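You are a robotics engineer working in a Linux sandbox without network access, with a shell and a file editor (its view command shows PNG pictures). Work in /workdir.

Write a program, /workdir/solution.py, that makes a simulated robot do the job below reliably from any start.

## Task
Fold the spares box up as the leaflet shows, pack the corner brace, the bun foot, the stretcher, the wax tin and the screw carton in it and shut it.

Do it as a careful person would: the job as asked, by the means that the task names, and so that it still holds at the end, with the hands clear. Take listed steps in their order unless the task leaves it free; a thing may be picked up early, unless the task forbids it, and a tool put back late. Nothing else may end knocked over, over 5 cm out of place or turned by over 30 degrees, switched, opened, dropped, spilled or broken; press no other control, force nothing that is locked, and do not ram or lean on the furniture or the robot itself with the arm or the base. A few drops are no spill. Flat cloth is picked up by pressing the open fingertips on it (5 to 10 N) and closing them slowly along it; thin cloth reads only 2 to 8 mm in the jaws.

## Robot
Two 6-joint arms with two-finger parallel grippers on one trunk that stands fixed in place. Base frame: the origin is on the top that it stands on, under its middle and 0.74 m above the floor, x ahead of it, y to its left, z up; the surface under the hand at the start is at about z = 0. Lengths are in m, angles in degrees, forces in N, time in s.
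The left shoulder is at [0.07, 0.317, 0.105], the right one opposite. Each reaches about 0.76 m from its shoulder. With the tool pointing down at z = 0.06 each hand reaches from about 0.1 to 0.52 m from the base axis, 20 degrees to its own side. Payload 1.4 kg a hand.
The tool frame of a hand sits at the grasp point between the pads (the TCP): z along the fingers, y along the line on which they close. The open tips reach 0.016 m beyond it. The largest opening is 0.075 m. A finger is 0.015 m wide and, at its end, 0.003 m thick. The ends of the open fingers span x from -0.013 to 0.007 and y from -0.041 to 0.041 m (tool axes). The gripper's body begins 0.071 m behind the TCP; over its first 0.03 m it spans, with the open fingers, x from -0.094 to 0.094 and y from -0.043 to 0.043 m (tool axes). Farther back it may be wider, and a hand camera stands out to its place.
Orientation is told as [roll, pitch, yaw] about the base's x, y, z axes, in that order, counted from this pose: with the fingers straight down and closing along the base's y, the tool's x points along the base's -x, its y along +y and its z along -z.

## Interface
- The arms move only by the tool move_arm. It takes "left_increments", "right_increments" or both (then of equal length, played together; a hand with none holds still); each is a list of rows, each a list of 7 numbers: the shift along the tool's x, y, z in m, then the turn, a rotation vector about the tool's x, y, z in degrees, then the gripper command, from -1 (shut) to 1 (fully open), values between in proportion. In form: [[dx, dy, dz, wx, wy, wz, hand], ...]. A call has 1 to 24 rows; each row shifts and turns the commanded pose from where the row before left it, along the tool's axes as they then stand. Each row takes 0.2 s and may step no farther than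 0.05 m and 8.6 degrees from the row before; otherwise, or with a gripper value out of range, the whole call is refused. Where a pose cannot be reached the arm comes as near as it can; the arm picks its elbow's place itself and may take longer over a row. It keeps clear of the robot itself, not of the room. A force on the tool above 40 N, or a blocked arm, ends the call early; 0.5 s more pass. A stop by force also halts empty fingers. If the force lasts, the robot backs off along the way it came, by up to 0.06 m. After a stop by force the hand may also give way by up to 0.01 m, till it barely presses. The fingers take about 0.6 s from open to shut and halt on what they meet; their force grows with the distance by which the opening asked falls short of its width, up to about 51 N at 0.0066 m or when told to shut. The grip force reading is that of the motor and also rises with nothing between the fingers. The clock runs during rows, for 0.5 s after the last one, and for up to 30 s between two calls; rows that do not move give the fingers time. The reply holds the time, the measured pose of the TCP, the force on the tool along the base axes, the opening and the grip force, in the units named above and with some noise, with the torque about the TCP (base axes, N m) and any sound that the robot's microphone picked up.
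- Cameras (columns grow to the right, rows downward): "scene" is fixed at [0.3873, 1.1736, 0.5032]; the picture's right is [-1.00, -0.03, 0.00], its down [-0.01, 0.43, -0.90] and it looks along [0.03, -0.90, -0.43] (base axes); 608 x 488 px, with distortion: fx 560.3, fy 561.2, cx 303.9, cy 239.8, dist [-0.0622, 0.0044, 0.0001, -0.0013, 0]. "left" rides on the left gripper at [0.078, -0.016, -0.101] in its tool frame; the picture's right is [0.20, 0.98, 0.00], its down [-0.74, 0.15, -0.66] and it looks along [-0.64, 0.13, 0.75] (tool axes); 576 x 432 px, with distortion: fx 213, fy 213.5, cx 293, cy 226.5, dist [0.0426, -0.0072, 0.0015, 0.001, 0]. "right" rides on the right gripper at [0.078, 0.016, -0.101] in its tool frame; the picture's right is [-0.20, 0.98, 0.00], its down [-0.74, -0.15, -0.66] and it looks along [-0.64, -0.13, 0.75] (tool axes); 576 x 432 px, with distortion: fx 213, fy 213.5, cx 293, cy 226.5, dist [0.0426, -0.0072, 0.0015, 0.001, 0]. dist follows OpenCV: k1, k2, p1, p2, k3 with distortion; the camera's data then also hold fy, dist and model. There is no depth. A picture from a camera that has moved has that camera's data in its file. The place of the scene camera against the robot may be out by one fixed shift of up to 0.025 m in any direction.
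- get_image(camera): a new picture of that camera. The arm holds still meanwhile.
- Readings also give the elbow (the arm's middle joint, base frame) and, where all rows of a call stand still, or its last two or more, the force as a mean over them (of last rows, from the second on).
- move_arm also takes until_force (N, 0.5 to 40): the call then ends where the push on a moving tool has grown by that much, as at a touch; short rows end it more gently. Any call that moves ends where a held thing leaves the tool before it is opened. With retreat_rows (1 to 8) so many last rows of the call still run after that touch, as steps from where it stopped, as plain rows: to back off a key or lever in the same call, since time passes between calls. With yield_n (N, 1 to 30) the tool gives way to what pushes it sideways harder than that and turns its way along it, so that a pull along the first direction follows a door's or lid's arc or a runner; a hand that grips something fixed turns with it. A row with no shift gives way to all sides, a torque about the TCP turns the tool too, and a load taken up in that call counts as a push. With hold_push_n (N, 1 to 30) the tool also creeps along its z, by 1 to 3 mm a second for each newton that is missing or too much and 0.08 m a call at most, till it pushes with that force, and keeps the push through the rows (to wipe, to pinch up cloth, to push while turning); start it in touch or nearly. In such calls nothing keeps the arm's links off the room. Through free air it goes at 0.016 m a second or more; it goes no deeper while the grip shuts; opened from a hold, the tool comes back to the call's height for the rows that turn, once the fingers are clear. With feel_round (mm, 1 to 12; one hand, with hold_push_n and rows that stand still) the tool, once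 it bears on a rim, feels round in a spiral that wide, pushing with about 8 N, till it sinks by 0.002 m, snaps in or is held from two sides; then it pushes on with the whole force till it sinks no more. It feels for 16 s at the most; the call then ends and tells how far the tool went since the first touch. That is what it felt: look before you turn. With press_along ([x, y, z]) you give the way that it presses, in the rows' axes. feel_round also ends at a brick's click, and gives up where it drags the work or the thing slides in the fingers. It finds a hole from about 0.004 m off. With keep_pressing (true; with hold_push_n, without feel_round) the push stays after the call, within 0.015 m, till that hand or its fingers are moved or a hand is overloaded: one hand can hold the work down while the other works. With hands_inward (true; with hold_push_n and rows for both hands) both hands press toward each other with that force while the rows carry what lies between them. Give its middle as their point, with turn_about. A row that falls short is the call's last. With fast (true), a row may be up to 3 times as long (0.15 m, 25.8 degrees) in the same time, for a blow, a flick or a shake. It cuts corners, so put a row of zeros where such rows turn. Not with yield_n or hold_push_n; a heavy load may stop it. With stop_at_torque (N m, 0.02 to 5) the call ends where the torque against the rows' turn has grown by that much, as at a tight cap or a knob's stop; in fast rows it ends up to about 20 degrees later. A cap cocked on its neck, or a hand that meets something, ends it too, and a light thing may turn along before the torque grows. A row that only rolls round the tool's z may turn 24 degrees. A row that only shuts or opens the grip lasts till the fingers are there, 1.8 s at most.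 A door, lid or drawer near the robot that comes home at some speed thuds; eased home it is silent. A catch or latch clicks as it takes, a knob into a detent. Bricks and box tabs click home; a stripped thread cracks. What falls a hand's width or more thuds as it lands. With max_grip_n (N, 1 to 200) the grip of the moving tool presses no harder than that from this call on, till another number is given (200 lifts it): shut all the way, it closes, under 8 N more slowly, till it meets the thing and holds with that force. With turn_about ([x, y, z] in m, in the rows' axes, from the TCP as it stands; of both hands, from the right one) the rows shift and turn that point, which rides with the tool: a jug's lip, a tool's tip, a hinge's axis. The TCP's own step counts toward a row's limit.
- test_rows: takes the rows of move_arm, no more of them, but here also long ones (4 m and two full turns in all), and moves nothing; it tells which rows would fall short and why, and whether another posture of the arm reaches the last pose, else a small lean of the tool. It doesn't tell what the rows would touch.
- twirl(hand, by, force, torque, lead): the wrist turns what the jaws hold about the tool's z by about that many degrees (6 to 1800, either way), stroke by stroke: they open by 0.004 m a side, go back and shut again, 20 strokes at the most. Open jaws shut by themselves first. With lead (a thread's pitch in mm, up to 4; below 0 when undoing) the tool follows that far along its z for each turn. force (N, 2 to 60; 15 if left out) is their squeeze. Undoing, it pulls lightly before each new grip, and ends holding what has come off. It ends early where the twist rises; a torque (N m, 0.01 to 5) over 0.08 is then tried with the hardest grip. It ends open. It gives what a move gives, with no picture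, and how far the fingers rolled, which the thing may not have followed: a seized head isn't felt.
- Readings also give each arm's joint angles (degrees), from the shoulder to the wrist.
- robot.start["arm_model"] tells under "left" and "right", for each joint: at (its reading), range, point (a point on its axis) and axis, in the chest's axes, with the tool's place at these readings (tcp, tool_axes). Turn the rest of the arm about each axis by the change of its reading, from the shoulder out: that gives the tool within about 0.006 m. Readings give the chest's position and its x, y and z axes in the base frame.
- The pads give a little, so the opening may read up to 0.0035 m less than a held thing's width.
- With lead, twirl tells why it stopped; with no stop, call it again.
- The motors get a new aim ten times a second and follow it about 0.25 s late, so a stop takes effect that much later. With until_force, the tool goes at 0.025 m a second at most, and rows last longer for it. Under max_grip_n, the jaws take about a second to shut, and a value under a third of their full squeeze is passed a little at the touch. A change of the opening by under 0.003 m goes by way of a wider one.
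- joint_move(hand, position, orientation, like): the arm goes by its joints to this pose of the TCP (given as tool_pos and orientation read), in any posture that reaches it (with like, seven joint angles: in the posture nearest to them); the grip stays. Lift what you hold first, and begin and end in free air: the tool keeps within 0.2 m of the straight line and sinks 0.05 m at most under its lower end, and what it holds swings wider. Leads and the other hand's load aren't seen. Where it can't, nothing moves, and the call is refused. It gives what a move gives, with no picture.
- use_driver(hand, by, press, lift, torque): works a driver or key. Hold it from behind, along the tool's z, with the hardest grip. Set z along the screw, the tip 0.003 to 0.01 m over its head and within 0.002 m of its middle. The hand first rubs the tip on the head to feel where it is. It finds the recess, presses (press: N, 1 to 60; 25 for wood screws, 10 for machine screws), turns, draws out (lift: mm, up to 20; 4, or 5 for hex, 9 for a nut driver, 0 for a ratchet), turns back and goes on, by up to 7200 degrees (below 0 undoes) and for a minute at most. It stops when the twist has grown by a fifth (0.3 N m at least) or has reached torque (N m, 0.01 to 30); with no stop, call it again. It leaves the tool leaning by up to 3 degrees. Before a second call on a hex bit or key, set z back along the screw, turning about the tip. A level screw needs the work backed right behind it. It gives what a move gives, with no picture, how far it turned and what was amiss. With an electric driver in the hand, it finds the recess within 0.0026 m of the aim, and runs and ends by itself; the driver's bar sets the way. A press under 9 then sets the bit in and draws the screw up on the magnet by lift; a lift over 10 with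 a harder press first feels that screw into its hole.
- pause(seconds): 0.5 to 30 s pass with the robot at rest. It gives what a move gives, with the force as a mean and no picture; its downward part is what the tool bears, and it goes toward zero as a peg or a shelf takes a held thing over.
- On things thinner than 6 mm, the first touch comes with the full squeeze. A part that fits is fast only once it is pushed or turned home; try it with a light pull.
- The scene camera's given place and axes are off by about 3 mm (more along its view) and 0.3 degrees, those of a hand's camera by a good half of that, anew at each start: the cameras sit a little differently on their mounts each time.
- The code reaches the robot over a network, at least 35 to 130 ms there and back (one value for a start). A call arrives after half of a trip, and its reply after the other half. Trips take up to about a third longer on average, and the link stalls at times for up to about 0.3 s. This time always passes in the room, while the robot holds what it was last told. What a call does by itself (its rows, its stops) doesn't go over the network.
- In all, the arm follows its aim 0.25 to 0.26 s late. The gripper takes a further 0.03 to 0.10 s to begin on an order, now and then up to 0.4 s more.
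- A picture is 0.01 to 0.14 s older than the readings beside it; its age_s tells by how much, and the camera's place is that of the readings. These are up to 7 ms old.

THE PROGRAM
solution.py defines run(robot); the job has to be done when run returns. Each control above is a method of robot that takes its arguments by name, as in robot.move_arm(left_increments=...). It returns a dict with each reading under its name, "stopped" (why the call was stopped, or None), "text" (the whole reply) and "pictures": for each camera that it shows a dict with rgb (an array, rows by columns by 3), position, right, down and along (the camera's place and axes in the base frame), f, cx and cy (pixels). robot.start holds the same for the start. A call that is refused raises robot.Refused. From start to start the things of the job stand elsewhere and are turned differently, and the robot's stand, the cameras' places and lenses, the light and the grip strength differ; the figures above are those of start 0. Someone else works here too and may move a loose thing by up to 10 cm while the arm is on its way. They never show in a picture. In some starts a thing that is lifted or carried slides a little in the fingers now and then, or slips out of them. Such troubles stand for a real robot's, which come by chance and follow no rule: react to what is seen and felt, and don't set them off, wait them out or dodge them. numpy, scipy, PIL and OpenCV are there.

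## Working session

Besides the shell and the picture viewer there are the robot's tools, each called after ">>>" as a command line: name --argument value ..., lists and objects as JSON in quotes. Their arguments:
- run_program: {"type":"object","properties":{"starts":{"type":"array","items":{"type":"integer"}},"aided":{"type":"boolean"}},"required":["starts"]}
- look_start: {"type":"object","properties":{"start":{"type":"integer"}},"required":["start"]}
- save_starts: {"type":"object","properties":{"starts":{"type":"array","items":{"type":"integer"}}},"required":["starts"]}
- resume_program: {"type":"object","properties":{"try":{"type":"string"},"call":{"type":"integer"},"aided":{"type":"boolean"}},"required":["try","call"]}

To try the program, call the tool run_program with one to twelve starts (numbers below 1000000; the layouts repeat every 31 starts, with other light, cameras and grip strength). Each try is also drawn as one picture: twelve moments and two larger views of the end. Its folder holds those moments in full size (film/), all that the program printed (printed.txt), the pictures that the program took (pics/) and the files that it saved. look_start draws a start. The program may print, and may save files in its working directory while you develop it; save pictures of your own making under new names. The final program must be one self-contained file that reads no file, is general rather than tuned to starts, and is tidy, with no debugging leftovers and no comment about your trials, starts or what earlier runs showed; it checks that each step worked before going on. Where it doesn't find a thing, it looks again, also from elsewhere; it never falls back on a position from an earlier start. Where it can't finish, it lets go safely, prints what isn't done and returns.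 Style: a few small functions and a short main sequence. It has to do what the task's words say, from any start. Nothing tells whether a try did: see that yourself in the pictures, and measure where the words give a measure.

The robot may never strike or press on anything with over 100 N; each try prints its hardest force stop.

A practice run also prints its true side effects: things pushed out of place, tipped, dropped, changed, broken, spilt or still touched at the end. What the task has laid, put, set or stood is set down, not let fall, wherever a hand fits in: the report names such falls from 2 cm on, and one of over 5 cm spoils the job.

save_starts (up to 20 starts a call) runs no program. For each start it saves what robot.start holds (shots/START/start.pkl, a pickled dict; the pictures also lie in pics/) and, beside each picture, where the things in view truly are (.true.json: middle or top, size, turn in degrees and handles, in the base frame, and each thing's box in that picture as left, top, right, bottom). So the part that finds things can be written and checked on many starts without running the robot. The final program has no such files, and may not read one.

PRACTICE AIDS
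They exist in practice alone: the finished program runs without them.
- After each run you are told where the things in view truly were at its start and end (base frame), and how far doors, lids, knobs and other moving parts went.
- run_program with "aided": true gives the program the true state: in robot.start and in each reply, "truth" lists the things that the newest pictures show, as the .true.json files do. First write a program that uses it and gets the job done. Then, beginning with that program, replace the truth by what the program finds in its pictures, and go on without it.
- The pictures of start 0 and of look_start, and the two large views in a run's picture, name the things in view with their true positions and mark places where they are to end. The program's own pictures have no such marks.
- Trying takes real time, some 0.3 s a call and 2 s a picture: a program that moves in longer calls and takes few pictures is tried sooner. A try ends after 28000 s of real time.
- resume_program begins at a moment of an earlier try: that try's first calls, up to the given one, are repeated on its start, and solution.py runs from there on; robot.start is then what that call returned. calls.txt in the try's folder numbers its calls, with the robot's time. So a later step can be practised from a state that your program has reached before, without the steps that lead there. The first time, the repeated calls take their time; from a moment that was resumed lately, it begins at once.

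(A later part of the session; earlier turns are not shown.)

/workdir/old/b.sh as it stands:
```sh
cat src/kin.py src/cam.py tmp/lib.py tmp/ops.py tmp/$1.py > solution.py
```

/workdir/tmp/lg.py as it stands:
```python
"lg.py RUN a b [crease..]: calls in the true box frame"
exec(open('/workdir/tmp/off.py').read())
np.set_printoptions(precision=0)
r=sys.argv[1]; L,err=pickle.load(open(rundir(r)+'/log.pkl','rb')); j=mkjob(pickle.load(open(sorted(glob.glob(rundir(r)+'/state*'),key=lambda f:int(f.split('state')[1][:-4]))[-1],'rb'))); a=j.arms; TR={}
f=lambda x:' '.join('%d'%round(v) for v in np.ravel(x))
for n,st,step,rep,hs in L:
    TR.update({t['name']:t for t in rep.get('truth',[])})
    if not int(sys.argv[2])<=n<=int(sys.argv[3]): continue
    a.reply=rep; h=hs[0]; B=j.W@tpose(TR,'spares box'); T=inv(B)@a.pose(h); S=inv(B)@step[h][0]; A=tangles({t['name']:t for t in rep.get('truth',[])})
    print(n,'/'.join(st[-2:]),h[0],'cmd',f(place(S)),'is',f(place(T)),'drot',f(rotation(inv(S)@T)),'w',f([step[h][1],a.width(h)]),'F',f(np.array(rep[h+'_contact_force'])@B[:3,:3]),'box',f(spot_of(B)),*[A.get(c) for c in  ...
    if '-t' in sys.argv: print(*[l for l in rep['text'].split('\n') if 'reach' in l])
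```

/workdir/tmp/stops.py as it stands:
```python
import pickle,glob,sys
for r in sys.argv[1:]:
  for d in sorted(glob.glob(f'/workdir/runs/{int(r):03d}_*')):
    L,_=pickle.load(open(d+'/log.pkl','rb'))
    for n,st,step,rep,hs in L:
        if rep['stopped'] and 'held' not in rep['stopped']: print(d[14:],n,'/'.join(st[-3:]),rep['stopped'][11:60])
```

>>> resume_program --try "081_start12" --call 403 --aided true

```text
start 12: the program ran to its end; ended at 1362 s after 145 calls; force stops 0; side effects: none; picture: runs/085_start12/film.png
truly, at the start (base frame, m): spares box middle [0.29, 0.249, 0.002], turned 135.0 degrees; corner brace middle [0.36, 0.546, 0.016], turned 82.0 degrees; spares box inside top [0.289, 0.248, 0.003], turned 135.0 degrees; bun foot middle [0.587, 0.372, 0.014], turned -113.0 degrees; stretcher middle [0.558, 0.469, 0.011], turned -125.0 degrees; wax tin middle [0.279, -0.292, 0.011], turned -35.0 degrees; screw carton middle [0.327, -0.146, 0.013], turned -122.0 degrees; spares box right front ear middle [0.277, 0.416, 0.002], turned to -0.0 degrees (shut 90.0, open 0.0); spares box right side middle [0.199, 0.338, 0.002], turned to 0.0 degrees (shut 90.0, open 0.0); tape measure middle [0.128, -0.141, 0.019], turned -49.0 degrees; spares box right back ear middle [0.123, 0.26, 0.002], turned to 0.0 degrees (shut 90.0, open 0.0); spares box front wall middle [0.367, 0.327, 0.002], turned to -0.0 degrees (shut 90.0, open 0.0); spares box wall top middle [0.387, 0.348, 0.002], turned to -0.0 degrees (shut 90.0, open 0.0); spares box left lid wing middle [0.221, 0.012, 0.002], turned to 0.0 degrees (shut 90.0, open 0.0); spares box inner wall middle [0.407, 0.368, 0.002], turned to -0.0 degrees (shut 90.0, open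 0.0); spares box left back ear middle [0.304, 0.082, 0.002], turned to 0.0 degrees (shut 90.0, open 0.0)
truly, at the end (base frame, m): spares box middle [0.366, 0.31, 0.002], turned 144.0 degrees; corner brace middle [0.428, 0.314, 0.019], turned -36.0 degrees; spares box inside top [0.365, 0.309, 0.003], turned 144.0 degrees; stretcher middle [0.335, 0.257, 0.014], turned 143.0 degrees; wax tin middle [0.348, 0.297, 0.014], turned 64.0 degrees; screw carton middle [0.403, 0.262, 0.016], turned -126.0 degrees; spares box lid middle [0.364, 0.306, 0.049], turned to 92.2 degrees (shut 90.0, open 0.0); spares box right front ear middle [0.355, 0.418, 0.027], turned to 89.6 degrees (shut 90.0, open 0.0); spares box right side middle [0.284, 0.369, 0.027], turned to 89.5 degrees (shut 90.0, open 0.0); spares box back wall middle [0.317, 0.242, 0.027], turned to 90.4 degrees (shut 90.0, open 0.0); spares box left lid wing middle [0.444, 0.251, 0.029], turned to 87.9 degrees (shut 90.0, open 0.0); spares box left back ear middle [0.379, 0.202, 0.027], turned to 89.9 degrees (shut 90.0, open 0.0); spares box left side middle [0.449, 0.251, 0.027], turned to 89.5 degrees (shut 90.0, open 0.0); spares box wall top middle [0.413, 0.376, 0.053], turned to 80.8 degrees (shut 90.0, open 0.0); spares box inner wall middle [0.411, 0.373, 0.029], turned to 98.3 degrees (shut 90.0, open 0.0); spares box lid flap middle [0.407, 0.367, 0.025], turned to 97.1 degrees (shut 90.0, open 0.0)
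truly, parts that move: spares box right front ear turns from 90 (shut) to 0 (open) degrees: -0 at the start, -0 to 89.9 on the way, 89.6 at the end; spares box right side turns from 90 (shut) to 0 (open) degrees: 0 at the start, 0 to 89.7 on the way, 89.5 at the end; spares box right back ear turns from 90 (shut) to 0 (open) degrees: 0 at the start, 0 to 90.3 on the way, 90.3 at the end; spares box front wall turns from 90 (shut) to 0 (open) degrees: -0 at the start, -0 to 90.4 on the way, 89.5 at the end; spares box wall top turns from 90 (shut) to 0 (open) degrees: -0 at the start, -0 to 85 on the way, 80.8 at the end; spares box left lid wing turns from 90 (shut) to 0 (open) degrees: 0 at the start, 0 to 114.2 on the way, 87.9 at the end; spares box inner wall turns from 90 (shut) to 0 (open) degrees: -0 at the start, -0 to 98.3 on the way, 98.3 at the end; spares box left back ear turns from 90 (shut) to 0 (open) degrees: 0 at the start, 0 to 90.1 on the way, 89.9 at the end
(0,0,180) LW=60/63.7 (35,22,0) RW=92/92.2 (-35,22,180) FLA=94/97.4 <box 499 err[1. 7.] -2.1 s0.55> CARRY[207. 212.   7.]->[212. 217.   8.] 
(90,25) over at 57 -2 125 w 75 F 3 -1 2 LID40.8 FLA97.3 LW96.7 RW92.1 RS89.1
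home at 78 11 107 w 75 F -1 -1 1 LID54.4 FLA97.6 LW86.7 RW92.1 LS88.9 RS89.1
home at 79 -9 108 w 75 F 1 -2 1 LID60.1 FLA97.5 LW86.9 RW92.1 LS88.9 RS89.1
home at 54 -3 106 w 0 F 1 -3 1 BW90.5 LID58.9 FLA97.4 LW86.8 RW92.0 LS88.8 RS89.1
home at 44 0 96 w 0 F 0 1 1 BW90.5 LID62.8 FLA97.4 LW86.9 RW92.0 LS88.8 RS89.1
home at 42 4 89 w 0 F 1 -2 1 BW90.5 LID67.2 FLA97.4 LW87.1 RW92.0 LS88.8 RS89.1
home at 34 10 73 w 0 F 1 -2 1 LID78.0 FLA97.3 LW87.4 RW92.0 LS88.8 RS89.1
2 at 29 6 61 w 0 F 0 -1 2 BW90.5 LID84.5 FLA97.2 LW87.6 RW92.0 LS89.0
4 at 29 3 50 w 0 F 0 -1 3 BW90.5 LID91.1 FLA97.1 LW87.9 LS89.4 RS89.4
6 at 29 2 48 w 0 F 0 0 5 BW90.5 LID92.1 FLA97.2 LW87.9 LS89.5 RS89.5
8 at 29 2 47 w 0 F 0 -1 7 BW90.5 LID92.1 FLA97.3 LW87.9 LS89.5 RS89.5
away at 28 -10 96 w 0 F 0 0 0 BW90.4 LID92.2 LW87.9 RW92.0 LS89.5 RS89.5
later at 27 -10 97 w 0 F 0 0 0 BW90.4 LID92.2 LW87.9 RW92.0 LS89.5 RS89.5
later at 27 -10 98 w 0 F 0 0 0 BW90.4 LID92.2 LW87.9 RW92.0 LS89.5 RS89.5
later at 26 -10 98 w 0 F 0 0 0 BW90.4 LID92.2 LW87.9 RW92.0 LS89.5 RS89.5
```

```bash
cd /workdir; python3 tmp/stops.py 85; python3 tmp/lg.py 85.12 404 445 'left wing' -q | grep -v -e let_go -e travel
```

```text
406 fold_up/lever l cmd 119 -216 12 is 120 -215 15 drot 0 0 0 w 53 53 F 0 1 1 box 188 436 2 0.2 q -10 39 75 71 3 -53
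407 fold_up/lever l cmd 111 -216 1 is 114 -215 1 drot 0 0 0 w 53 53 F 4 2 4 box 188 436 2 0.2 q -9 38 79 67 3 -52
408 fold_up/lever l cmd 113 -216 0 is 117 -215 -2 drot 1 1 0 w 53 53 F -3 -1 18 box 188 436 2 0.2 q -9 38 80 66 2 -51
409 fold_up/lever l cmd 112 -215 0 is 117 -213 -3 drot 1 0 0 w 37 44 F 3 0 20 box 189 435 2 0.5 q -9 38 81 65 2 -52
410 fold_up/lever l cmd 104 -216 15 is 106 -214 7 drot -1 -1 0 w 30 29 F 6 0 14 box 188 436 2 2.5 q 4 15 122 20 -26 -43
411 fold_up/lever l cmd 119 -216 0 is 123 -214 -1 drot 1 0 0 w 44 44 F 2 0 9 box 188 437 1 2.5 q -9 38 80 66 2 -52
412 fold_up/lever l cmd 119 -216 0 is 124 -214 -2 drot 1 0 0 w 44 44 F -2 0 18 box 188 437 1 2.5 q -9 38 80 65 2 -52
413 fold_up/lever l cmd 115 -217 0 is 116 -214 -3 drot 0 0 0 w 28 39 F 2 0 18 box 189 437 2 2.5 q -9 38 80 66 3 -52
414 fold_up/lever l cmd 109 -217 14 is 108 -215 11 drot -1 -1 0 w 25 39 F 3 0 18 box 189 437 2 42.0 q 4 15 121 21 -26 -44
415 fold_up/lever l cmd 115 -217 0 is 119 -214 -1 drot 1 0 0 w 44 44 F 1 0 8 box 189 437 2 17.3 q -9 38 80 66 2 -52
416 fold_up/lever l cmd 115 -217 0 is 119 -214 -2 drot 1 0 0 w 44 44 F 0 0 14 box 189 437 2 16.2 q -9 38 80 66 2 -52
417 fold_up/lever l cmd 115 -217 0 is 116 -214 -2 drot 0 -1 0 w 28 38 F 2 1 16 box 189 437 2 16.1 q -9 38 80 66 3 -52
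418 fold_up/lever l cmd 108 -217 13 is 109 -215 14 drot 0 0 0 w 24 32 F 2 -1 16 box 189 437 2 59.9 q 4 15 121 21 -27 -44
419 fold_up/lever l cmd 115 -217 0 is 118 -215 -1 drot 0 0 0 w 44 44 F 1 -1 9 box 189 437 2 28.7 q -9 38 80 66 2 -52
420 fold_up/lever l cmd 115 -217 0 is 119 -215 -2 drot 0 0 0 w 44 44 F -1 1 15 box 189 437 2 28.7 q -9 38 80 66 2 -52
421 fold_up/lever l cmd 115 -215 0 is 111 -213 1 drot -1 0 0 w 28 32 F 3 0 0 box 189 435 2 40.9 q -9 38 79 67 3 -52
422 fold_up/lever l cmd 110 -213 11 is 104 -213 9 drot -15 -1 0 w 18 17 F 1 1 0 box 189 434 1 88.1 q 0 18 111 37 -15 -45
423 fold_up/lever l cmd 111 -212 11 is 101 -211 5 drot -4 0 0 w 18 18 F 0 0 14 box 188 434 1 98.5 q 5 15 121 24 -25 -42
424 fold_up/lever l cmd 115 -214 0 is 119 -213 -1 drot 0 0 0 w 44 44 F -1 -2 8 box 189 434 2 52.9 q -10 39 78 67 2 -52
425 fold_up/lever l cmd 115 -214 0 is 119 -213 -2 drot 0 0 0 w 44 44 F -2 -1 14 box 189 434 2 52.8 q -10 39 78 67 2 -52
426 fold_up/lever l cmd 109 -214 0 is 110 -211 -2 drot -1 0 0 w 28 28 F 3 1 15 box 192 432 3 52.3 q -9 39 78 67 3 -52
427 fold_up/lever l cmd 87 -213 -1 is 95 -211 0 drot -1 0 -1 w 1 3 F 3 -1 14 box 192 432 3 114.2 q 2 17 116 29 -20 -44
428 lever/set_jaws l cmd 87 -215 -1 is 98 -212 3 drot 0 -1 0 w 12 11 F 4 -1 14 box 192 433 3 103.8 q 2 17 116 28 -20 -44
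429 fold_up/lever l cmd 112 -216 12 is 115 -215 7 drot -1 0 0 w 60 60 F 0 -1 0 box 191 434 3 63.7 q -8 33 85 61 -1 -50
430 fold_up l cmd 103 -216 12 is 106 -215 7 drot -2 0 0 w 75 75 F 1 1 1 box 191 434 3 63.7 q -7 32 87 60 -1 -50
431 fold_up l cmd 103 -216 72 is 106 -217 64 drot -2 0 1 w 75 75 F -2 0 -2 box 191 434 3 63.7 q -8 30 77 73 -1 -50
436 fold_up/lever l cmd -120 -175 12 is -120 -176 12 drot 0 0 0 w 53 53 F 0 0 0 box 191 434 3 63.7 q 25 -10 137 32 3 -19
437 fold_up/lever l cmd -112 -175 1 is -119 -180 3 drot -1 1 0 w 53 53 F -4 0 8 box 191 434 3 63.7 q 23 -9 138 31 4 -20
438 fold_up/lever l cmd -114 -175 0 is -125 -186 -4 drot -2 2 1 w 53 53 F 0 0 23 box 191 434 3 63.7 q 23 -8 139 31 6 -20
439 fold_up/lever l cmd -111 -177 0 is -119 -186 -3 drot -2 2 1 w 37 41 F -4 -1 23 box 190 433 2 63.7 q 23 -8 139 31 5 -20
440 fold_up/lever l cmd -101 -177 14 is -104 -181 9 drot 0 1 1 w 27 26 F -5 1 18 box 190 433 2 63.7 q -1 17 116 57 39 -40
441 fold_up/lever l cmd -113 -177 0 is -120 -181 2 drot -1 1 1 w 44 44 F -3 -2 15 box 190 433 2 63.7 q 24 -9 138 31 5 -19
442 fold_up/lever l cmd -113 -177 0 is -122 -185 -2 drot -2 2 0 w 44 44 F -2 0 21 box 190 433 2 63.7 q 24 -9 139 31 5 -19
443 fold_up/lever l cmd -113 -177 0 is -120 -184 -2 drot -1 2 0 w 28 38 F -4 0 21 box 190 433 2 63.7 q 24 -9 139 31 5 -20
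444 fold_up/lever l cmd -106 -177 13 is -111 -181 14 drot 0 1 0 w 24 38 F -4 0 19 box 190 433 2 63.7 q 0 16 117 57 40 -40
445 fold_up/lever l cmd -113 -177 0 is -121 -178 2 drot -2 0 0 w 44 44 F -3 -2 14 box 190 433 2 63.7 q 23 -9 138 30 6 -20
```

```bash
cd /workdir; wc -l src/*; cat b.sh x.sh; cat src/10_geometry.py src/20_card.py src/30_room.py
```

```text
  180 src/10_geometry.py
   59 src/20_card.py
  134 src/30_room.py
  176 src/40_arms.py
  324 src/50_see.py
  128 src/55_look.py
  159 src/60_stage.py
  233 src/70_fold.py
  162 src/80_pack.py
  106 src/90_main.py
 1661 total
# b.sh CHEAT UNTIL [RUN STEP] : development build;  b.sh final
if [ "$1" = final ]; then cat src/*.py > solution.py; exit; fi
cat src/*.py tmp/debug.py > solution.py
echo "CHEAT=$1; UNTIL=$2; RESUME=None" >> solution.py
if [ -n "$3" ]; then r=$(basename $(ls -d runs/$3*|head -1)); echo "RESUME=('$r',$4)" >> solution.py; python3 -c "import pickle; print('$r call',pickle.load(open('runs/$r/state$4.pkl','rb'))['n'])"; fi
sh b.sh 1 None; cat tmp/$1.py >> solution.py
"""Folds the spares box, packs the five spares in it and shuts it.

Lengths are in mm, angles in degrees and forces in N. Poses are 4 x 4 matrices, and most
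helpers also take stacks of them. A hand's pose is that of the point between its fingertips.
"""
import re
from collections import namedtuple
from contextlib import suppress
from itertools import product

import cv2
import numpy as np
from numpy.linalg import inv, norm
from scipy.spatial import cKDTree
from scipy.spatial.transform import Rotation

LEFT, RIGHT = "left", "right"
OTHER = {LEFT: RIGHT, RIGHT: LEFT}


class Snag(Exception):
    """A step didn't go as planned."""


# ---------------------------------------------------------------- geometry

X, Y, Z = np.eye(3)
DOWN = np.diag([-1.0, 1, -1, 1])


def sin(degrees):
    return np.sin(np.radians(degrees))


def cos(degrees):
    return np.cos(np.radians(degrees))


def atan(y, x):
    return np.degrees(np.arctan2(y, x))


def dot(a, b):
    return (a * b).sum(-1)


def vector(*parts):
    return np.stack(np.broadcast_arrays(*parts), -1).astype(float)


def grid(*axes):
    """Every combination of the values, one array for each axis."""
    return [a.ravel() for a in np.meshgrid(*axes, indexing="ij")]


def shift(x=0, y=0, z=0):
    p = vector(x, y, z)
    T = np.tile(np.eye(4), p.shape[:-1] + (1, 1))
    T[..., :3, 3] = p
    return T


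def spin(axis, degrees):
    K = np.zeros((4, 4))
    K[:3, :3] = [[0, -axis[2], axis[1]], [axis[2], 0, -axis[0]], [-axis[1], axis[0], 0]]
    degrees = np.asarray(degrees, float)[..., None, None]
    return np.eye(4) + sin(degrees) * K + (1 - cos(degrees)) * (K @ K)


def flat(x, y, heading):
    return shift(x, y) @ spin(Z, heading)


def place(T):
    return T[..., :3, 3]


def heading(T):
    return atan(T[..., 1, 0], T[..., 0, 0])


def apply(T, points):
    """Rows of points, given in the frame T, in the frame that T is given in."""
    return np.asarray(points, float) @ np.swapaxes(T[..., :3, :3], -1, -2) + T[..., None, :3, 3]


def rotation(T):
    return Rotation.from_matrix(T[..., :3, :3]).as_rotvec(degrees=True)


def motion(move, turn):
    T = shift(*move)
    T[:3, :3] = Rotation.from_rotvec(turn, degrees=True).as_matrix()
    return T


def between(A, B, part):
    change = inv(A) @ B
    return A @ motion(place(change) * part, rotation(change) * part)


def rows_needed(A, B, length, angle):
    change = inv(A) @ B
    return int(max(norm(place(change)) / length, norm(rotation(change)) / angle)) + 1


def to_segment(points, a, b):
    along = np.clip(dot(points - a, b - a) / dot(b - a, b - a), 0, 1)
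    return norm(points - a - along[..., None] * (b - a), axis=-1)


def along_outline(corners, spacing):
    """Evenly spaced points on a closed outline, its direction there and the number of each one's side."""
    sides = np.roll(corners, -1, 0) - corners
    lengths = norm(sides, axis=1)
    counts = (lengths / spacing + 0.5).astype(int)
    side = np.repeat(np.arange(len(corners)), counts)
    part = (np.arange(len(side)) - (np.cumsum(counts) - counts)[side] + 0.5) / counts[side]
    return corners[side] + sides[side] * part[:, None], sides[side] / lengths[side, None], side


# ---------------------------------------------------------------- the arms' kinematics

FOOT = {LEFT: vector(60, 300, 0), RIGHT: vector(60, -300, 0)}
STAND = {hand: shift(*foot) for hand, foot in FOOT.items()}  # refined from pictures
UPPER, FORE, WRIST, CRANK = 264, 252.3, 73.9, 13.76
JOINTS = [(shift(z=105), Z, 0), (shift(20), Y, 0), (shift(z=UPPER), Y, -CRANK),
          (shift(z=FORE), Y, CRANK), (shift(z=WRIST), -X, 0), (shift(), Z, 0)]
TIP, TCP = shift(44, 0, 184.4), shift(z=-18)
JOINT_RANGE = np.array([[-148, -88, 24, -88, -88, -118], [148, 118, 175, 88, 88, 118]])
STIFFNESS = np.radians([80e3, 80e3, 80e3, 10e3, 10e3, 10e3])
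WEIGHTS = [(1, 132, 14.4), (2, 126, 9.6), (3, 37, 4.6), (4, 0, 3.9), (5, 80, 6.9)]  # link, place along it, weight
FLEX, BACKLASH = np.array([0, 3, 3, 23, 23, 0]) * 1e-5, 0.15


def links(hand, q):
    """The frames of the six links and of the fingertips at these joint angles."""
    frames = [STAND[hand]]
    for k, (offset, axis, zero) in enumerate(JOINTS):
        frames.append(frames[-1] @ offset @ spin(axis, q[..., k] + zero))
    return frames[1:] + [frames[-1] @ TIP]


def joints(hand, T):
    """The joint angles for a hand's pose; out of reach, the elbow's is out of its range."""
    T = inv(STAND[hand]) @ T
    wrist = place(T @ inv(TIP)) - 105 * Z
    azimuth = atan(wrist[..., 1], wrist[..., 0])
    out, side = vector(cos(azimuth), sin(azimuth), 0), vector(-sin(azimuth), cos(azimuth), 0)
    x, z = T[..., :3, 0], T[..., :3, 2]
    yaw = np.degrees(np.arcsin(np.clip(dot(z, side), -1, 1)))
    pitch = atan(dot(z, out), z[..., 2]) % 360
    r, h = dot(wrist, out) - 20 - WRIST * sin(pitch), wrist[..., 2] - WRIST * cos(pitch)
    stretch = (r * r + h * h - UPPER ** 2 - FORE ** 2) / (2 * UPPER * FORE)
    bend = np.degrees(np.arccos(np.clip(stretch, -1, 1)))
    shoulder = atan(r, h) - atan(FORE * sin(bend), UPPER + FORE * cos(bend))
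    elbow = bend + CRANK - 100 * np.maximum(stretch - 1, 0)
    level = vector(cos(azimuth) * cos(pitch), sin(azimuth) * cos(pitch), -sin(pitch))
    roll = atan(dot(np.cross(level, x), z), dot(level, x))
    return vector(azimuth, shoulder, elbow, pitch - shoulder - bend - CRANK, yaw, roll)


def give(hand, q, load):
    """How far the soft joints give way when the hand exerts a force and a moment, in its own axes."""
    frames = links(hand, q)
    force, moment = (dot(frames[-1][..., :3, :3], load[..., None, k:k + 3]) for k in (0, 3))
    return torques(frames, force, place(frames[-1]), moment) / STIFFNESS


def sag(hand, q):
    """How far the joints hang under the arm's weight without their readings showing it."""
    frames = links(hand, q)
    load = sum(torques(frames, -weight * Z, place(frames[link] @ shift(z=z))) * (np.arange(6) <= link) for link, z, weight in WEIGHTS)
    return load * FLEX + BACKLASH * np.tanh(load / 100)


def torques(frames, force, point, moment=0):
    return vector(*(dot(T[..., :3, :3] @ axis, np.cross(point - place(T), force) + moment) for T, (_, axis, _) in zip(frames, JOINTS)))


# ---------------------------------------------------------------- the box
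# Its frame lies under the middle of its floor, with x toward its left side and y toward its front.

Panel = namedtuple("Panel", "parent crease corners")
CARD, WALL = 3, 53


def panel(parent, corners):
    """A panel whose outline starts and ends on its crease. The crease's frame has y pointing into it."""
    corners = np.array(corners, float)
    middle, (dx, dy) = (corners[0] + corners[-1]) / 2, corners[0] - corners[-1]
    if (corners.mean(0) - middle) @ (-dy, dx) < 0:
        return panel(parent, corners[::-1])
    return Panel(parent, flat(*middle, atan(dy, dx)), np.c_[corners, np.zeros(len(corners))])


def blank():
    def mirrored(*half):
        return [*half, *((-x, y) for x, y in half[::-1])]

    panels = {"floor": panel(None, mirrored((101.5, -84.2), (101.5, 84.2))),
              "front wall": panel("floor", mirrored((100, 84.2), (100, 135.1))),
              "wall top": panel("front wall", mirrored((99, 135.1), (99, 141.8))),
              "inner wall": panel("wall top", mirrored((98.5, 141.8), (96.2, 191.3))),
              "back wall": panel("floor", mirrored((100, -84.2), (100, -135.1))),
              "lid": panel("back wall", mirrored((97, -135.1), (97, -292.3))),
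              "flap": panel("lid", mirrored((92, -292.3), (81.2, -336.1)))}
    side = np.array([(101.5, -80.7), (152.7, -80.7), (152.7, 80.7), (101.5, 80.7)])
    ear = np.array([(150.7, 80.7), (150.7, 120.6), (140.7, 140.9), (103.7, 140.9), (103.7, 80.7)])
    wing = np.array([(97, -140), (113, -147), (126, -163), (140.2, -187), (140.2, -270), (97, -287)])
    for name, way in (("left", 1), ("right", -1)):
        panels[name + " side"] = panel("floor", side * (way, 1))
        panels[name + " front ear"] = panel(name + " side", ear * (way, 1))
        panels[name + " back ear"] = panel(name + " side", np.minimum(ear, (151, 139.4)) * (way, -1))
        panels[name + " wing"] = panel("lid", wing * (way, 1))
    return panels


PANELS = blank()


def hinge(angle):
    """Folding by an angle, in the crease's frame."""
    return shift(z=CARD / 2) @ spin(X, angle) @ shift(z=-CARD / 2)


def folded(name, angles):
    """How a panel has moved from its place in the flat blank."""
    parent, crease, _ = PANELS[name]
    if parent is None:
        return shift()
    return folded(parent, angles) @ crease @ hinge(angles.get(name, 0)) @ inv(crease)


def rim(angles, spacing=20):
    """Points all along the panels' edges, in the box's frame."""
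    return np.vstack([apply(folded(name, angles), along_outline(p.corners, spacing)[0]) for name, p in PANELS.items()])


# ---------------------------------------------------------------- what stands on the bench

Solid = namedtuple("Solid", "colour size rounding corners")


def prism(colour, outline, height):
    corners = np.array([(x * way, y, z) for x, y in outline for way in (1, -1) for z in (0, height)], float)
    return Solid(colour, np.ptp(corners, axis=0), 0, corners)


def disc(colour, *rings):
    angles = np.arange(0, 360, 30)
    corners = np.vstack([vector(r * cos(angles), r * sin(angles), z) for r, z in rings])
    return Solid(colour, np.ptp(corners, axis=0), max(rings)[0], corners)


SOLIDS = {"stretcher": prism("wood", [(80, -10.5), (80, 10.5)], 21),
          "corner brace": prism("wood", [(42, -18), (7, 18)], 31),
          "screw carton": prism("carton", [(31, -20), (31, 20)], 26),
          "bun foot": disc("wood", (18, 0), (26, 8), (26, 14), (17, 28)),
          "wax tin": disc("yellow", (26, 0), (26, 21)),
          "tape measure": prism("green", [(35, -35), (35, 35)], 38)}
SPARES = ["stretcher", "corner brace", "screw carton", "bun foot", "wax tin"]
LEAFLET, LEAFLET_SLOPE = np.array([420, 297, 150]), 62.6
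BENCH = flat(60, 300, -49)  # x runs across the bench, from its front edge to the wall
BENCH_DEPTH = 640

# Balls that cover a hand (x, y, z, radius, jaw that they ride on) and its arm (link, x, z, radius).
FINGER_BALLS = [(x, y * jaw, z, r, jaw) for jaw in (1, -1) for x, y, z, r in
                [(0, 1, -4, 4), (-5, 3, -18, 6), (0, 6, -35, 7), (-25, 6, -35, 7), (-3, 11, -62, 11), (-48, 11, -62, 11)]]
HAND_BALLS = np.array(FINGER_BALLS + [(x, y, -100, 17, 0) for x in (-8, -44, -80) for y in (-30, 30)]
                      + [(-44, 0, -145, 32, 0), (-44, 0, -184, 35, 0), (30, 0, -138, 14, 0), (78, 16, -119, 20, 0)], float)
ARM_BALLS = [(3, -40, 74, 36), (3, 0, 0, 40), (2, -15, 190, 35), (2, -30, 130, 35), (2, -45, 70, 35), (2, -30, 5, 65),
             (1, 0, 180, 45), (1, 0, 100, 45)]
RADII = np.r_[HAND_BALLS[:, 3], [ball[3] for ball in ARM_BALLS]]


def to_block(points, T, size, rounding=0):
    """Distance from a block whose middle is at T."""
    beyond = np.abs((points - place(T)) @ T[:3, :3]) - size / 2 + (rounding, rounding, 0)
    across = norm(np.maximum(beyond[..., :2], 0), axis=-1) + np.minimum(beyond[..., :2].max(-1), 0) - rounding
    above = beyond[..., 2]
    return np.hypot(np.maximum(across, 0), np.maximum(above, 0)) + np.minimum(np.maximum(across, above), 0)


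def to_solid(points, name, T):
    if name == "leaflet":
        return to_block(points, T @ spin(X, LEAFLET_SLOPE) @ shift(0, LEAFLET[1] / 2, -LEAFLET[2] / 2), LEAFLET)
    solid = SOLIDS[name]
    return to_block(points, T @ shift(z=solid.size[2] / 2), solid.size, solid.rounding)


def to_mast(points):
    return np.minimum(to_segment(points, 0 * Z, 50 * Z) - 50, to_segment(points, 50 * Z, vector(-50, 0, 500)) - 28)


def hand_balls(width):
    return HAND_BALLS[:, :3] + np.multiply.outer(np.multiply(width, 0.5), HAND_BALLS[:, 4:] * Y)


def balls(hand, q, width):
    """Where the balls that cover the hand and its arm are."""
    frames = links(hand, q)
    arm = [apply(frames[link], [(x, 0, z)]) for link, x, z, _ in ARM_BALLS]
    return np.concatenate([apply(frames[-1], hand_balls(width) * (1, -1 if hand == LEFT else 1, 1))] + arm, axis=-2)


def own_room(hand, q, width):
    """Room that an arm has to its joints' limits, to itself and to the mast, at these readings of its joints."""
    centres, count = as_read(hand, balls(hand, q, width)), len(HAND_BALLS)
    shoulder, elbow = (as_read(hand, place(T)[..., None, :]) for T in links(hand, q)[1:3])
    itself = np.minimum(to_segment(centres, FOOT[hand], FOOT[hand] + 105 * Z) - 65, to_segment(centres, shoulder, elbow) - 52)
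    limits = 3 * np.minimum((q - JOINT_RANGE[0]) * (1, 1, 0.4, 1, 1, 1), JOINT_RANGE[1] - q)
    return np.min([limits.min(-1), (itself - RADII)[..., :count].min(-1), (to_mast(centres) - RADII).min(-1) - 6], axis=0)


def as_read(hand, points):
    """Where the robot, which keeps its parts apart by its readings, believes points of an arm to be."""
    return apply(shift(*FOOT[hand]) @ inv(STAND[hand]), points)


def gap_between(centres, others):
    radii = RADII + 5 + 10 * (np.arange(len(RADII)) >= len(HAND_BALLS))
    squares = dot(centres, centres)[..., :, None] + dot(others, others)[..., None, :] - 2 * centres @ np.swapaxes(others, -1, -2)
    return ((np.sqrt(np.abs(squares)) - radii).min(-1) - radii).min(-1)


class Scene:
    """What is known of the box and the other things."""

    def __init__(self):
        self.box, self.angles, self.places = None, {}, {}

    def is_packed(self, name):
        """Whether a spare lies on the box's floor, clear of where the flap and the wings go."""
        if name not in self.places:
            return False
        corners = apply(inv(self.box) @ self.places[name], SOLIDS[name].corners)
        return bool(np.all((np.abs(corners[:, 0]) < 94) & (corners[:, 1] > -84) & (corners[:, 1] < 64)))

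    def move_box(self, box):
        for name in filter(self.is_packed, SPARES):
            self.places[name] = box @ inv(self.box) @ self.places[name]
        self.box = box

    def distance(self, points, ignoring=()):
        """Distance of points from all that isn't named."""
        found = [to_solid(points, name, T) for name, T in self.places.items() if name not in ignoring]
        if self.box is not None and "box" not in ignoring:
            found.append(cKDTree(apply(self.box, rim(self.angles, 8))).query(points, distance_upper_bound=60)[0] - CARD)
        return np.min(found + [to_mast(points), BENCH_DEPTH - (points - place(BENCH)) @ BENCH[:3, 0]], axis=0)

    def room(self, centres, ignoring=()):
        """Room around an arm's balls; the fingers may touch the bench if that is named."""
        first = len(FINGER_BALLS) if "bench" in ignoring else 0
        return np.minimum((self.distance(centres, ignoring) - RADII).min(-1), (centres[..., 2] - RADII)[..., first:].min(-1))


def route(start, goal, room, wanted, spread):
    """Points on a way from start to goal, by a detour if need be, where room(points) is as wanted or as at the ends."""
    part = np.linspace(0, 1, 20)[:, None]
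    random = np.random.default_rng(0)
    ends = room(np.array([start, goal])) - 2
    for scale, share in ((0, 1), (0.3, 1), (0.6, 1), (0.4, 0.7), (0.7, 0.7), (0.5, 0.5), (1, 0.5), (1.5, 0.5), (1.2, 0.4)):
        aside = random.normal(size=(2, 120 if scale else 1, 1, len(start))) * spread * scale
        corners = [start, 0.8 * start + 0.2 * goal + aside[0], 0.2 * start + 0.8 * goal + (aside[0] + aside[1]) / 2, goal]
        ways = np.concatenate([a + (b - a) * part for a, b in zip(corners, corners[1:])], axis=1)
        needed = np.minimum(*(end + 10 * norm((ways - p) / spread, axis=-1) for end, p in zip(ends, (start, goal))))
        clear = ways[(room(ways) >= np.minimum(needed, wanted * share)).all(1)]
        if len(clear):
            return min(clear, key=lambda way: norm(np.diff(way, axis=0) / spread, axis=1).sum())
    raise Snag("there is no clear way")
```

```bash
cd /workdir; cat src/40_arms.py
```

```text
# ---------------------------------------------------------------- moving the arms

Step = namedtuple("Step", "pose width load", defaults=[np.zeros(6)])
PARKED = {LEFT: np.array([70.0, -3, 78, 70, 0, 0]), RIGHT: np.array([32.0, -20, 85, 75, 0, 0])}
FULL_GRIP = 200


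class Slipped(Snag):
    """What the hand held has left it."""


class Jolted(Snag):
    """The force on the hand has stopped it."""


def exerting(T, width, *pushes, moment=(0, 0, 0)):
    """A step that exerts a moment and forces, each given with the point where it acts."""
    force = sum((np.array(f, float) for f, _ in pushes), np.zeros(3))
    moment = sum((np.cross(p - place(T), f) for f, p in pushes), np.array(moment, float))
    return Step(T, width, np.r_[force @ T[:3, :3], moment @ T[:3, :3]])


def moved(T, steps):
    return [step._replace(pose=T @ step.pose) for step in steps]


def bearable(hand, q, bent):
    """How many times as far the joints could give way before the robot takes its arm to be blocked."""
    behind = norm(place(links(hand, q + bent)[-1]) - place(links(hand, q)[-1]), axis=-1)
    return 1 / np.maximum(behind / 106, np.abs(bent).max(-1) / 14 + 0.01)


class Arms:
    """Moves the hands by true poses, and has them push by aiming beyond what they touch."""

    def __init__(self, robot):
        self.robot, self.reply = robot, robot.start
        self.error = {hand: np.zeros(6) for hand in FOOT}
        self.command = {hand: self.read(hand) for hand in FOOT}
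        self.step = {hand: Step(self.pose(hand), self.width(hand)) for hand in FOOT}
        self.rests, self.heard = dict.fromkeys(FOOT, 0), ""

    def read(self, hand):
        T = shift(*np.multiply(self.reply[hand + "_tool_pos"], 1000))
        T[:3, :3] = Rotation.from_euler("xyz", self.reply[hand + "_orientation"], degrees=True).as_matrix()
        return STAND[hand] @ shift(*-FOOT[hand]) @ T @ DOWN

    def angles(self, hand):
        q = joints(hand, self.read(hand) @ inv(TCP))
        return q + sag(hand, q) + self.error[hand]

    def pose(self, hand):
        return links(hand, self.angles(hand))[-1]

    def width(self, hand):
        return self.reply[hand + "_width"] * 1000

    def correct(self, hand, stand, error):
        """Take note of where the arm truly stands and how far its joints are from their readings."""
        q = joints(hand, self.step[hand].pose) + error - self.error[hand]
        self.command[hand], STAND[hand] = stand @ inv(STAND[hand]) @ self.command[hand], stand
        self.error[hand], self.step[hand] = error, self.step[hand]._replace(pose=links(hand, q)[-1])

    def aim(self, hand, step):
        q = joints(hand, step.pose)
        bent = give(hand, q, step.load)
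        q = q + bent * min(bearable(hand, q, bent), 1) - sag(hand, q) - self.error[hand]
        return links(hand, np.clip(q, *JOINT_RANGE))[-1] @ TCP

    def send(self, hand, aims, carrying, options):
        """Go through pairs of a commanded pose and an opening, a row for each unless it is too far."""
        while aims:
            poses, rows, goals = [self.command[hand]], [], []
            while len(rows) < 24 and sum(goals) < len(aims):
                T, width = aims[sum(goals)]
                count = rows_needed(poses[-1], T, 46, 8)
                poses.append(between(poses[-1], T, 1 / count))
                change = inv(poses[-2]) @ poses[-1]
                rows.append(np.r_[place(change) / 1000, rotation(change), np.clip(width / 37.5 - 1, -1, 1)].tolist())
                goals.append(count == 1)
            self.reply = self.robot.move_arm(**{hand + "_increments": rows}, **options)
            self.heard += " ".join(re.findall("heard:.*", self.reply["text"]))
            early = re.search(r"(?:out of reach|stopped in).*?row (\d+)", self.reply["text"])
            done = min(int(early[1]), len(rows)) if early else len(rows)
            self.command[hand], aims = poses[done], aims[max(sum(goals[:done]), 1):]
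            if early or self.reply["stopped"]:
                self.interrupted(hand, carrying)

    def interrupted(self, hand, carrying):
        """Give up the move, unless it was only card that eased off the fingers."""
        why, other = self.reply["stopped"] or "out of reach", OTHER[hand]
        for each in FOOT if self.reply["stopped"] else [hand]:
            if self.reply["stopped"] or not self.step[hand].load.any():
                self.command[each] = between(self.read(each), self.command[each], 0.07)
            self.rests[each] = 0
        if "held thing" in why and not carrying:
            if self.step[other].load.any():
                self.move(other, self.step[other])
            return
        self.step[hand] = Step(self.pose(hand), self.step[hand].width)
        if "held thing" in why:
            raise Slipped("it slipped from the fingers")
        raise (Jolted if "force" in why else Snag)(f"the {hand} arm fell short ({why.split(';')[0]})")

    def settle(self, hand):
        """With the hand at rest in free air, its reading tells where a stop has left the commanded pose."""
        self.rests[hand] += 1
        self.command[hand] = between(self.command[hand], self.read(hand), 1 / self.rests[hand])

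    def move(self, hand, *steps, pace=20, rows=1, hold=0, grip=None, carrying=False):
        """Go straight from step to step, by at most pace mm a row, and stay at the last for hold rows."""
        aims = []
        for step in steps:
            last, self.step[hand] = self.step[hand], step
            count = max(rows, rows_needed(last.pose, step.pose, pace, 7.5))
            for part in np.arange(1, count + 1) / count:
                width, load = (a + (b - a) * part for a, b in zip(last[1:], step[1:]))
                aims.append((self.aim(hand, Step(between(last.pose, step.pose, part), width, load)), width))
        self.send(hand, aims + aims[-1:] * hold, carrying, {"max_grip_n": grip} if grip else {})

    def set_jaws(self, hand, width, grip=FULL_GRIP):
        self.move(hand, self.step[hand]._replace(width=width), grip=grip)
        return self.width(hand)


def free_room(job, hand, q, width, ignoring=()):
    """Room around an arm at these joint angles, with the other one where it is."""
    arms, other = job.arms, OTHER[hand]
    centres, read = balls(hand, q, width), q - arms.error[hand]
    aimed = balls(other, joints(other, arms.command[other] @ inv(TCP)), arms.width(other))
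    return np.min([own_room(hand, read, width), job.scene.room(centres, ignoring),
                   gap_between(centres, balls(other, arms.angles(other), arms.width(other))) + 5,
                   gap_between(as_read(hand, balls(hand, read, width)), as_read(other, aimed))], axis=0)


def travel(job, hand, T, width, cargo=None):
    """Take a hand through free air to a pose; cargo is the corners of what it holds, in its frame."""
    def room(q):
        found = free_room(job, hand, q, max(width, job.arms.width(hand)))
        if cargo is None:
            return found
        corners = apply(links(hand, q)[-1], cargo)
        return np.minimum(found, np.minimum(job.scene.distance(corners), corners[..., 2]).min(-1))

    if job.arms.step[hand].load.any():
        here = Step(job.arms.pose(hand), job.arms.step[hand].width)
        job.arms.move(hand, here, *moved(shift(z=22), [here]), rows=5)
    way = route(joints(hand, job.arms.step[hand].pose), joints(hand, T), room, 28, np.array([15, 20, 25, 20, 15, 25]))
    gone = np.r_[0, np.cumsum(norm(np.diff(way, axis=0) * (1.2, 1.2, 1, 1, 0.8, 0.6), axis=1))]
    marks = np.linspace(0, gone[-1], int(gone[-1] / (4.5 if cargo is None else 3)) + 2)[1:]
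    poses = links(hand, vector(*(np.interp(marks, gone, column) for column in way.T)))[-1]
    job.arms.move(hand, *(Step(pose, width) for pose in poses), pace=46, hold=2, carrying=cargo is not None)
    job.arms.settle(hand)


def park(job, hand):
    if norm(job.arms.angles(hand) - PARKED[hand]) > 8:
        travel(job, hand, links(hand, PARKED[hand])[-1], 0)


def let_go(job):
    """Ease off both hands, open them a little and lift them clear."""
    arms = job.arms
    for hand in FOOT:
        with suppress(Snag):
            arms.move(hand, Step(arms.pose(hand), arms.step[hand].width), rows=5)
    for hand in FOOT:
        T = arms.pose(hand)
        if T[2, 3] < 100:
            with suppress(Snag):
                width = arms.set_jaws(hand, min(75, arms.width(hand) + 20))
                ups = np.r_[shift(z=115 - T[2, 3]) @ T @ spin(Y, -np.arange(0, 40, 5)), T @ shift(z=[-60, -25])]
                room = free_room(job, hand, joints(hand, ups), width, ["box"])
                arms.move(hand, Step(ups[np.argmax(np.minimum(room, 5))], width), pace=8)
```

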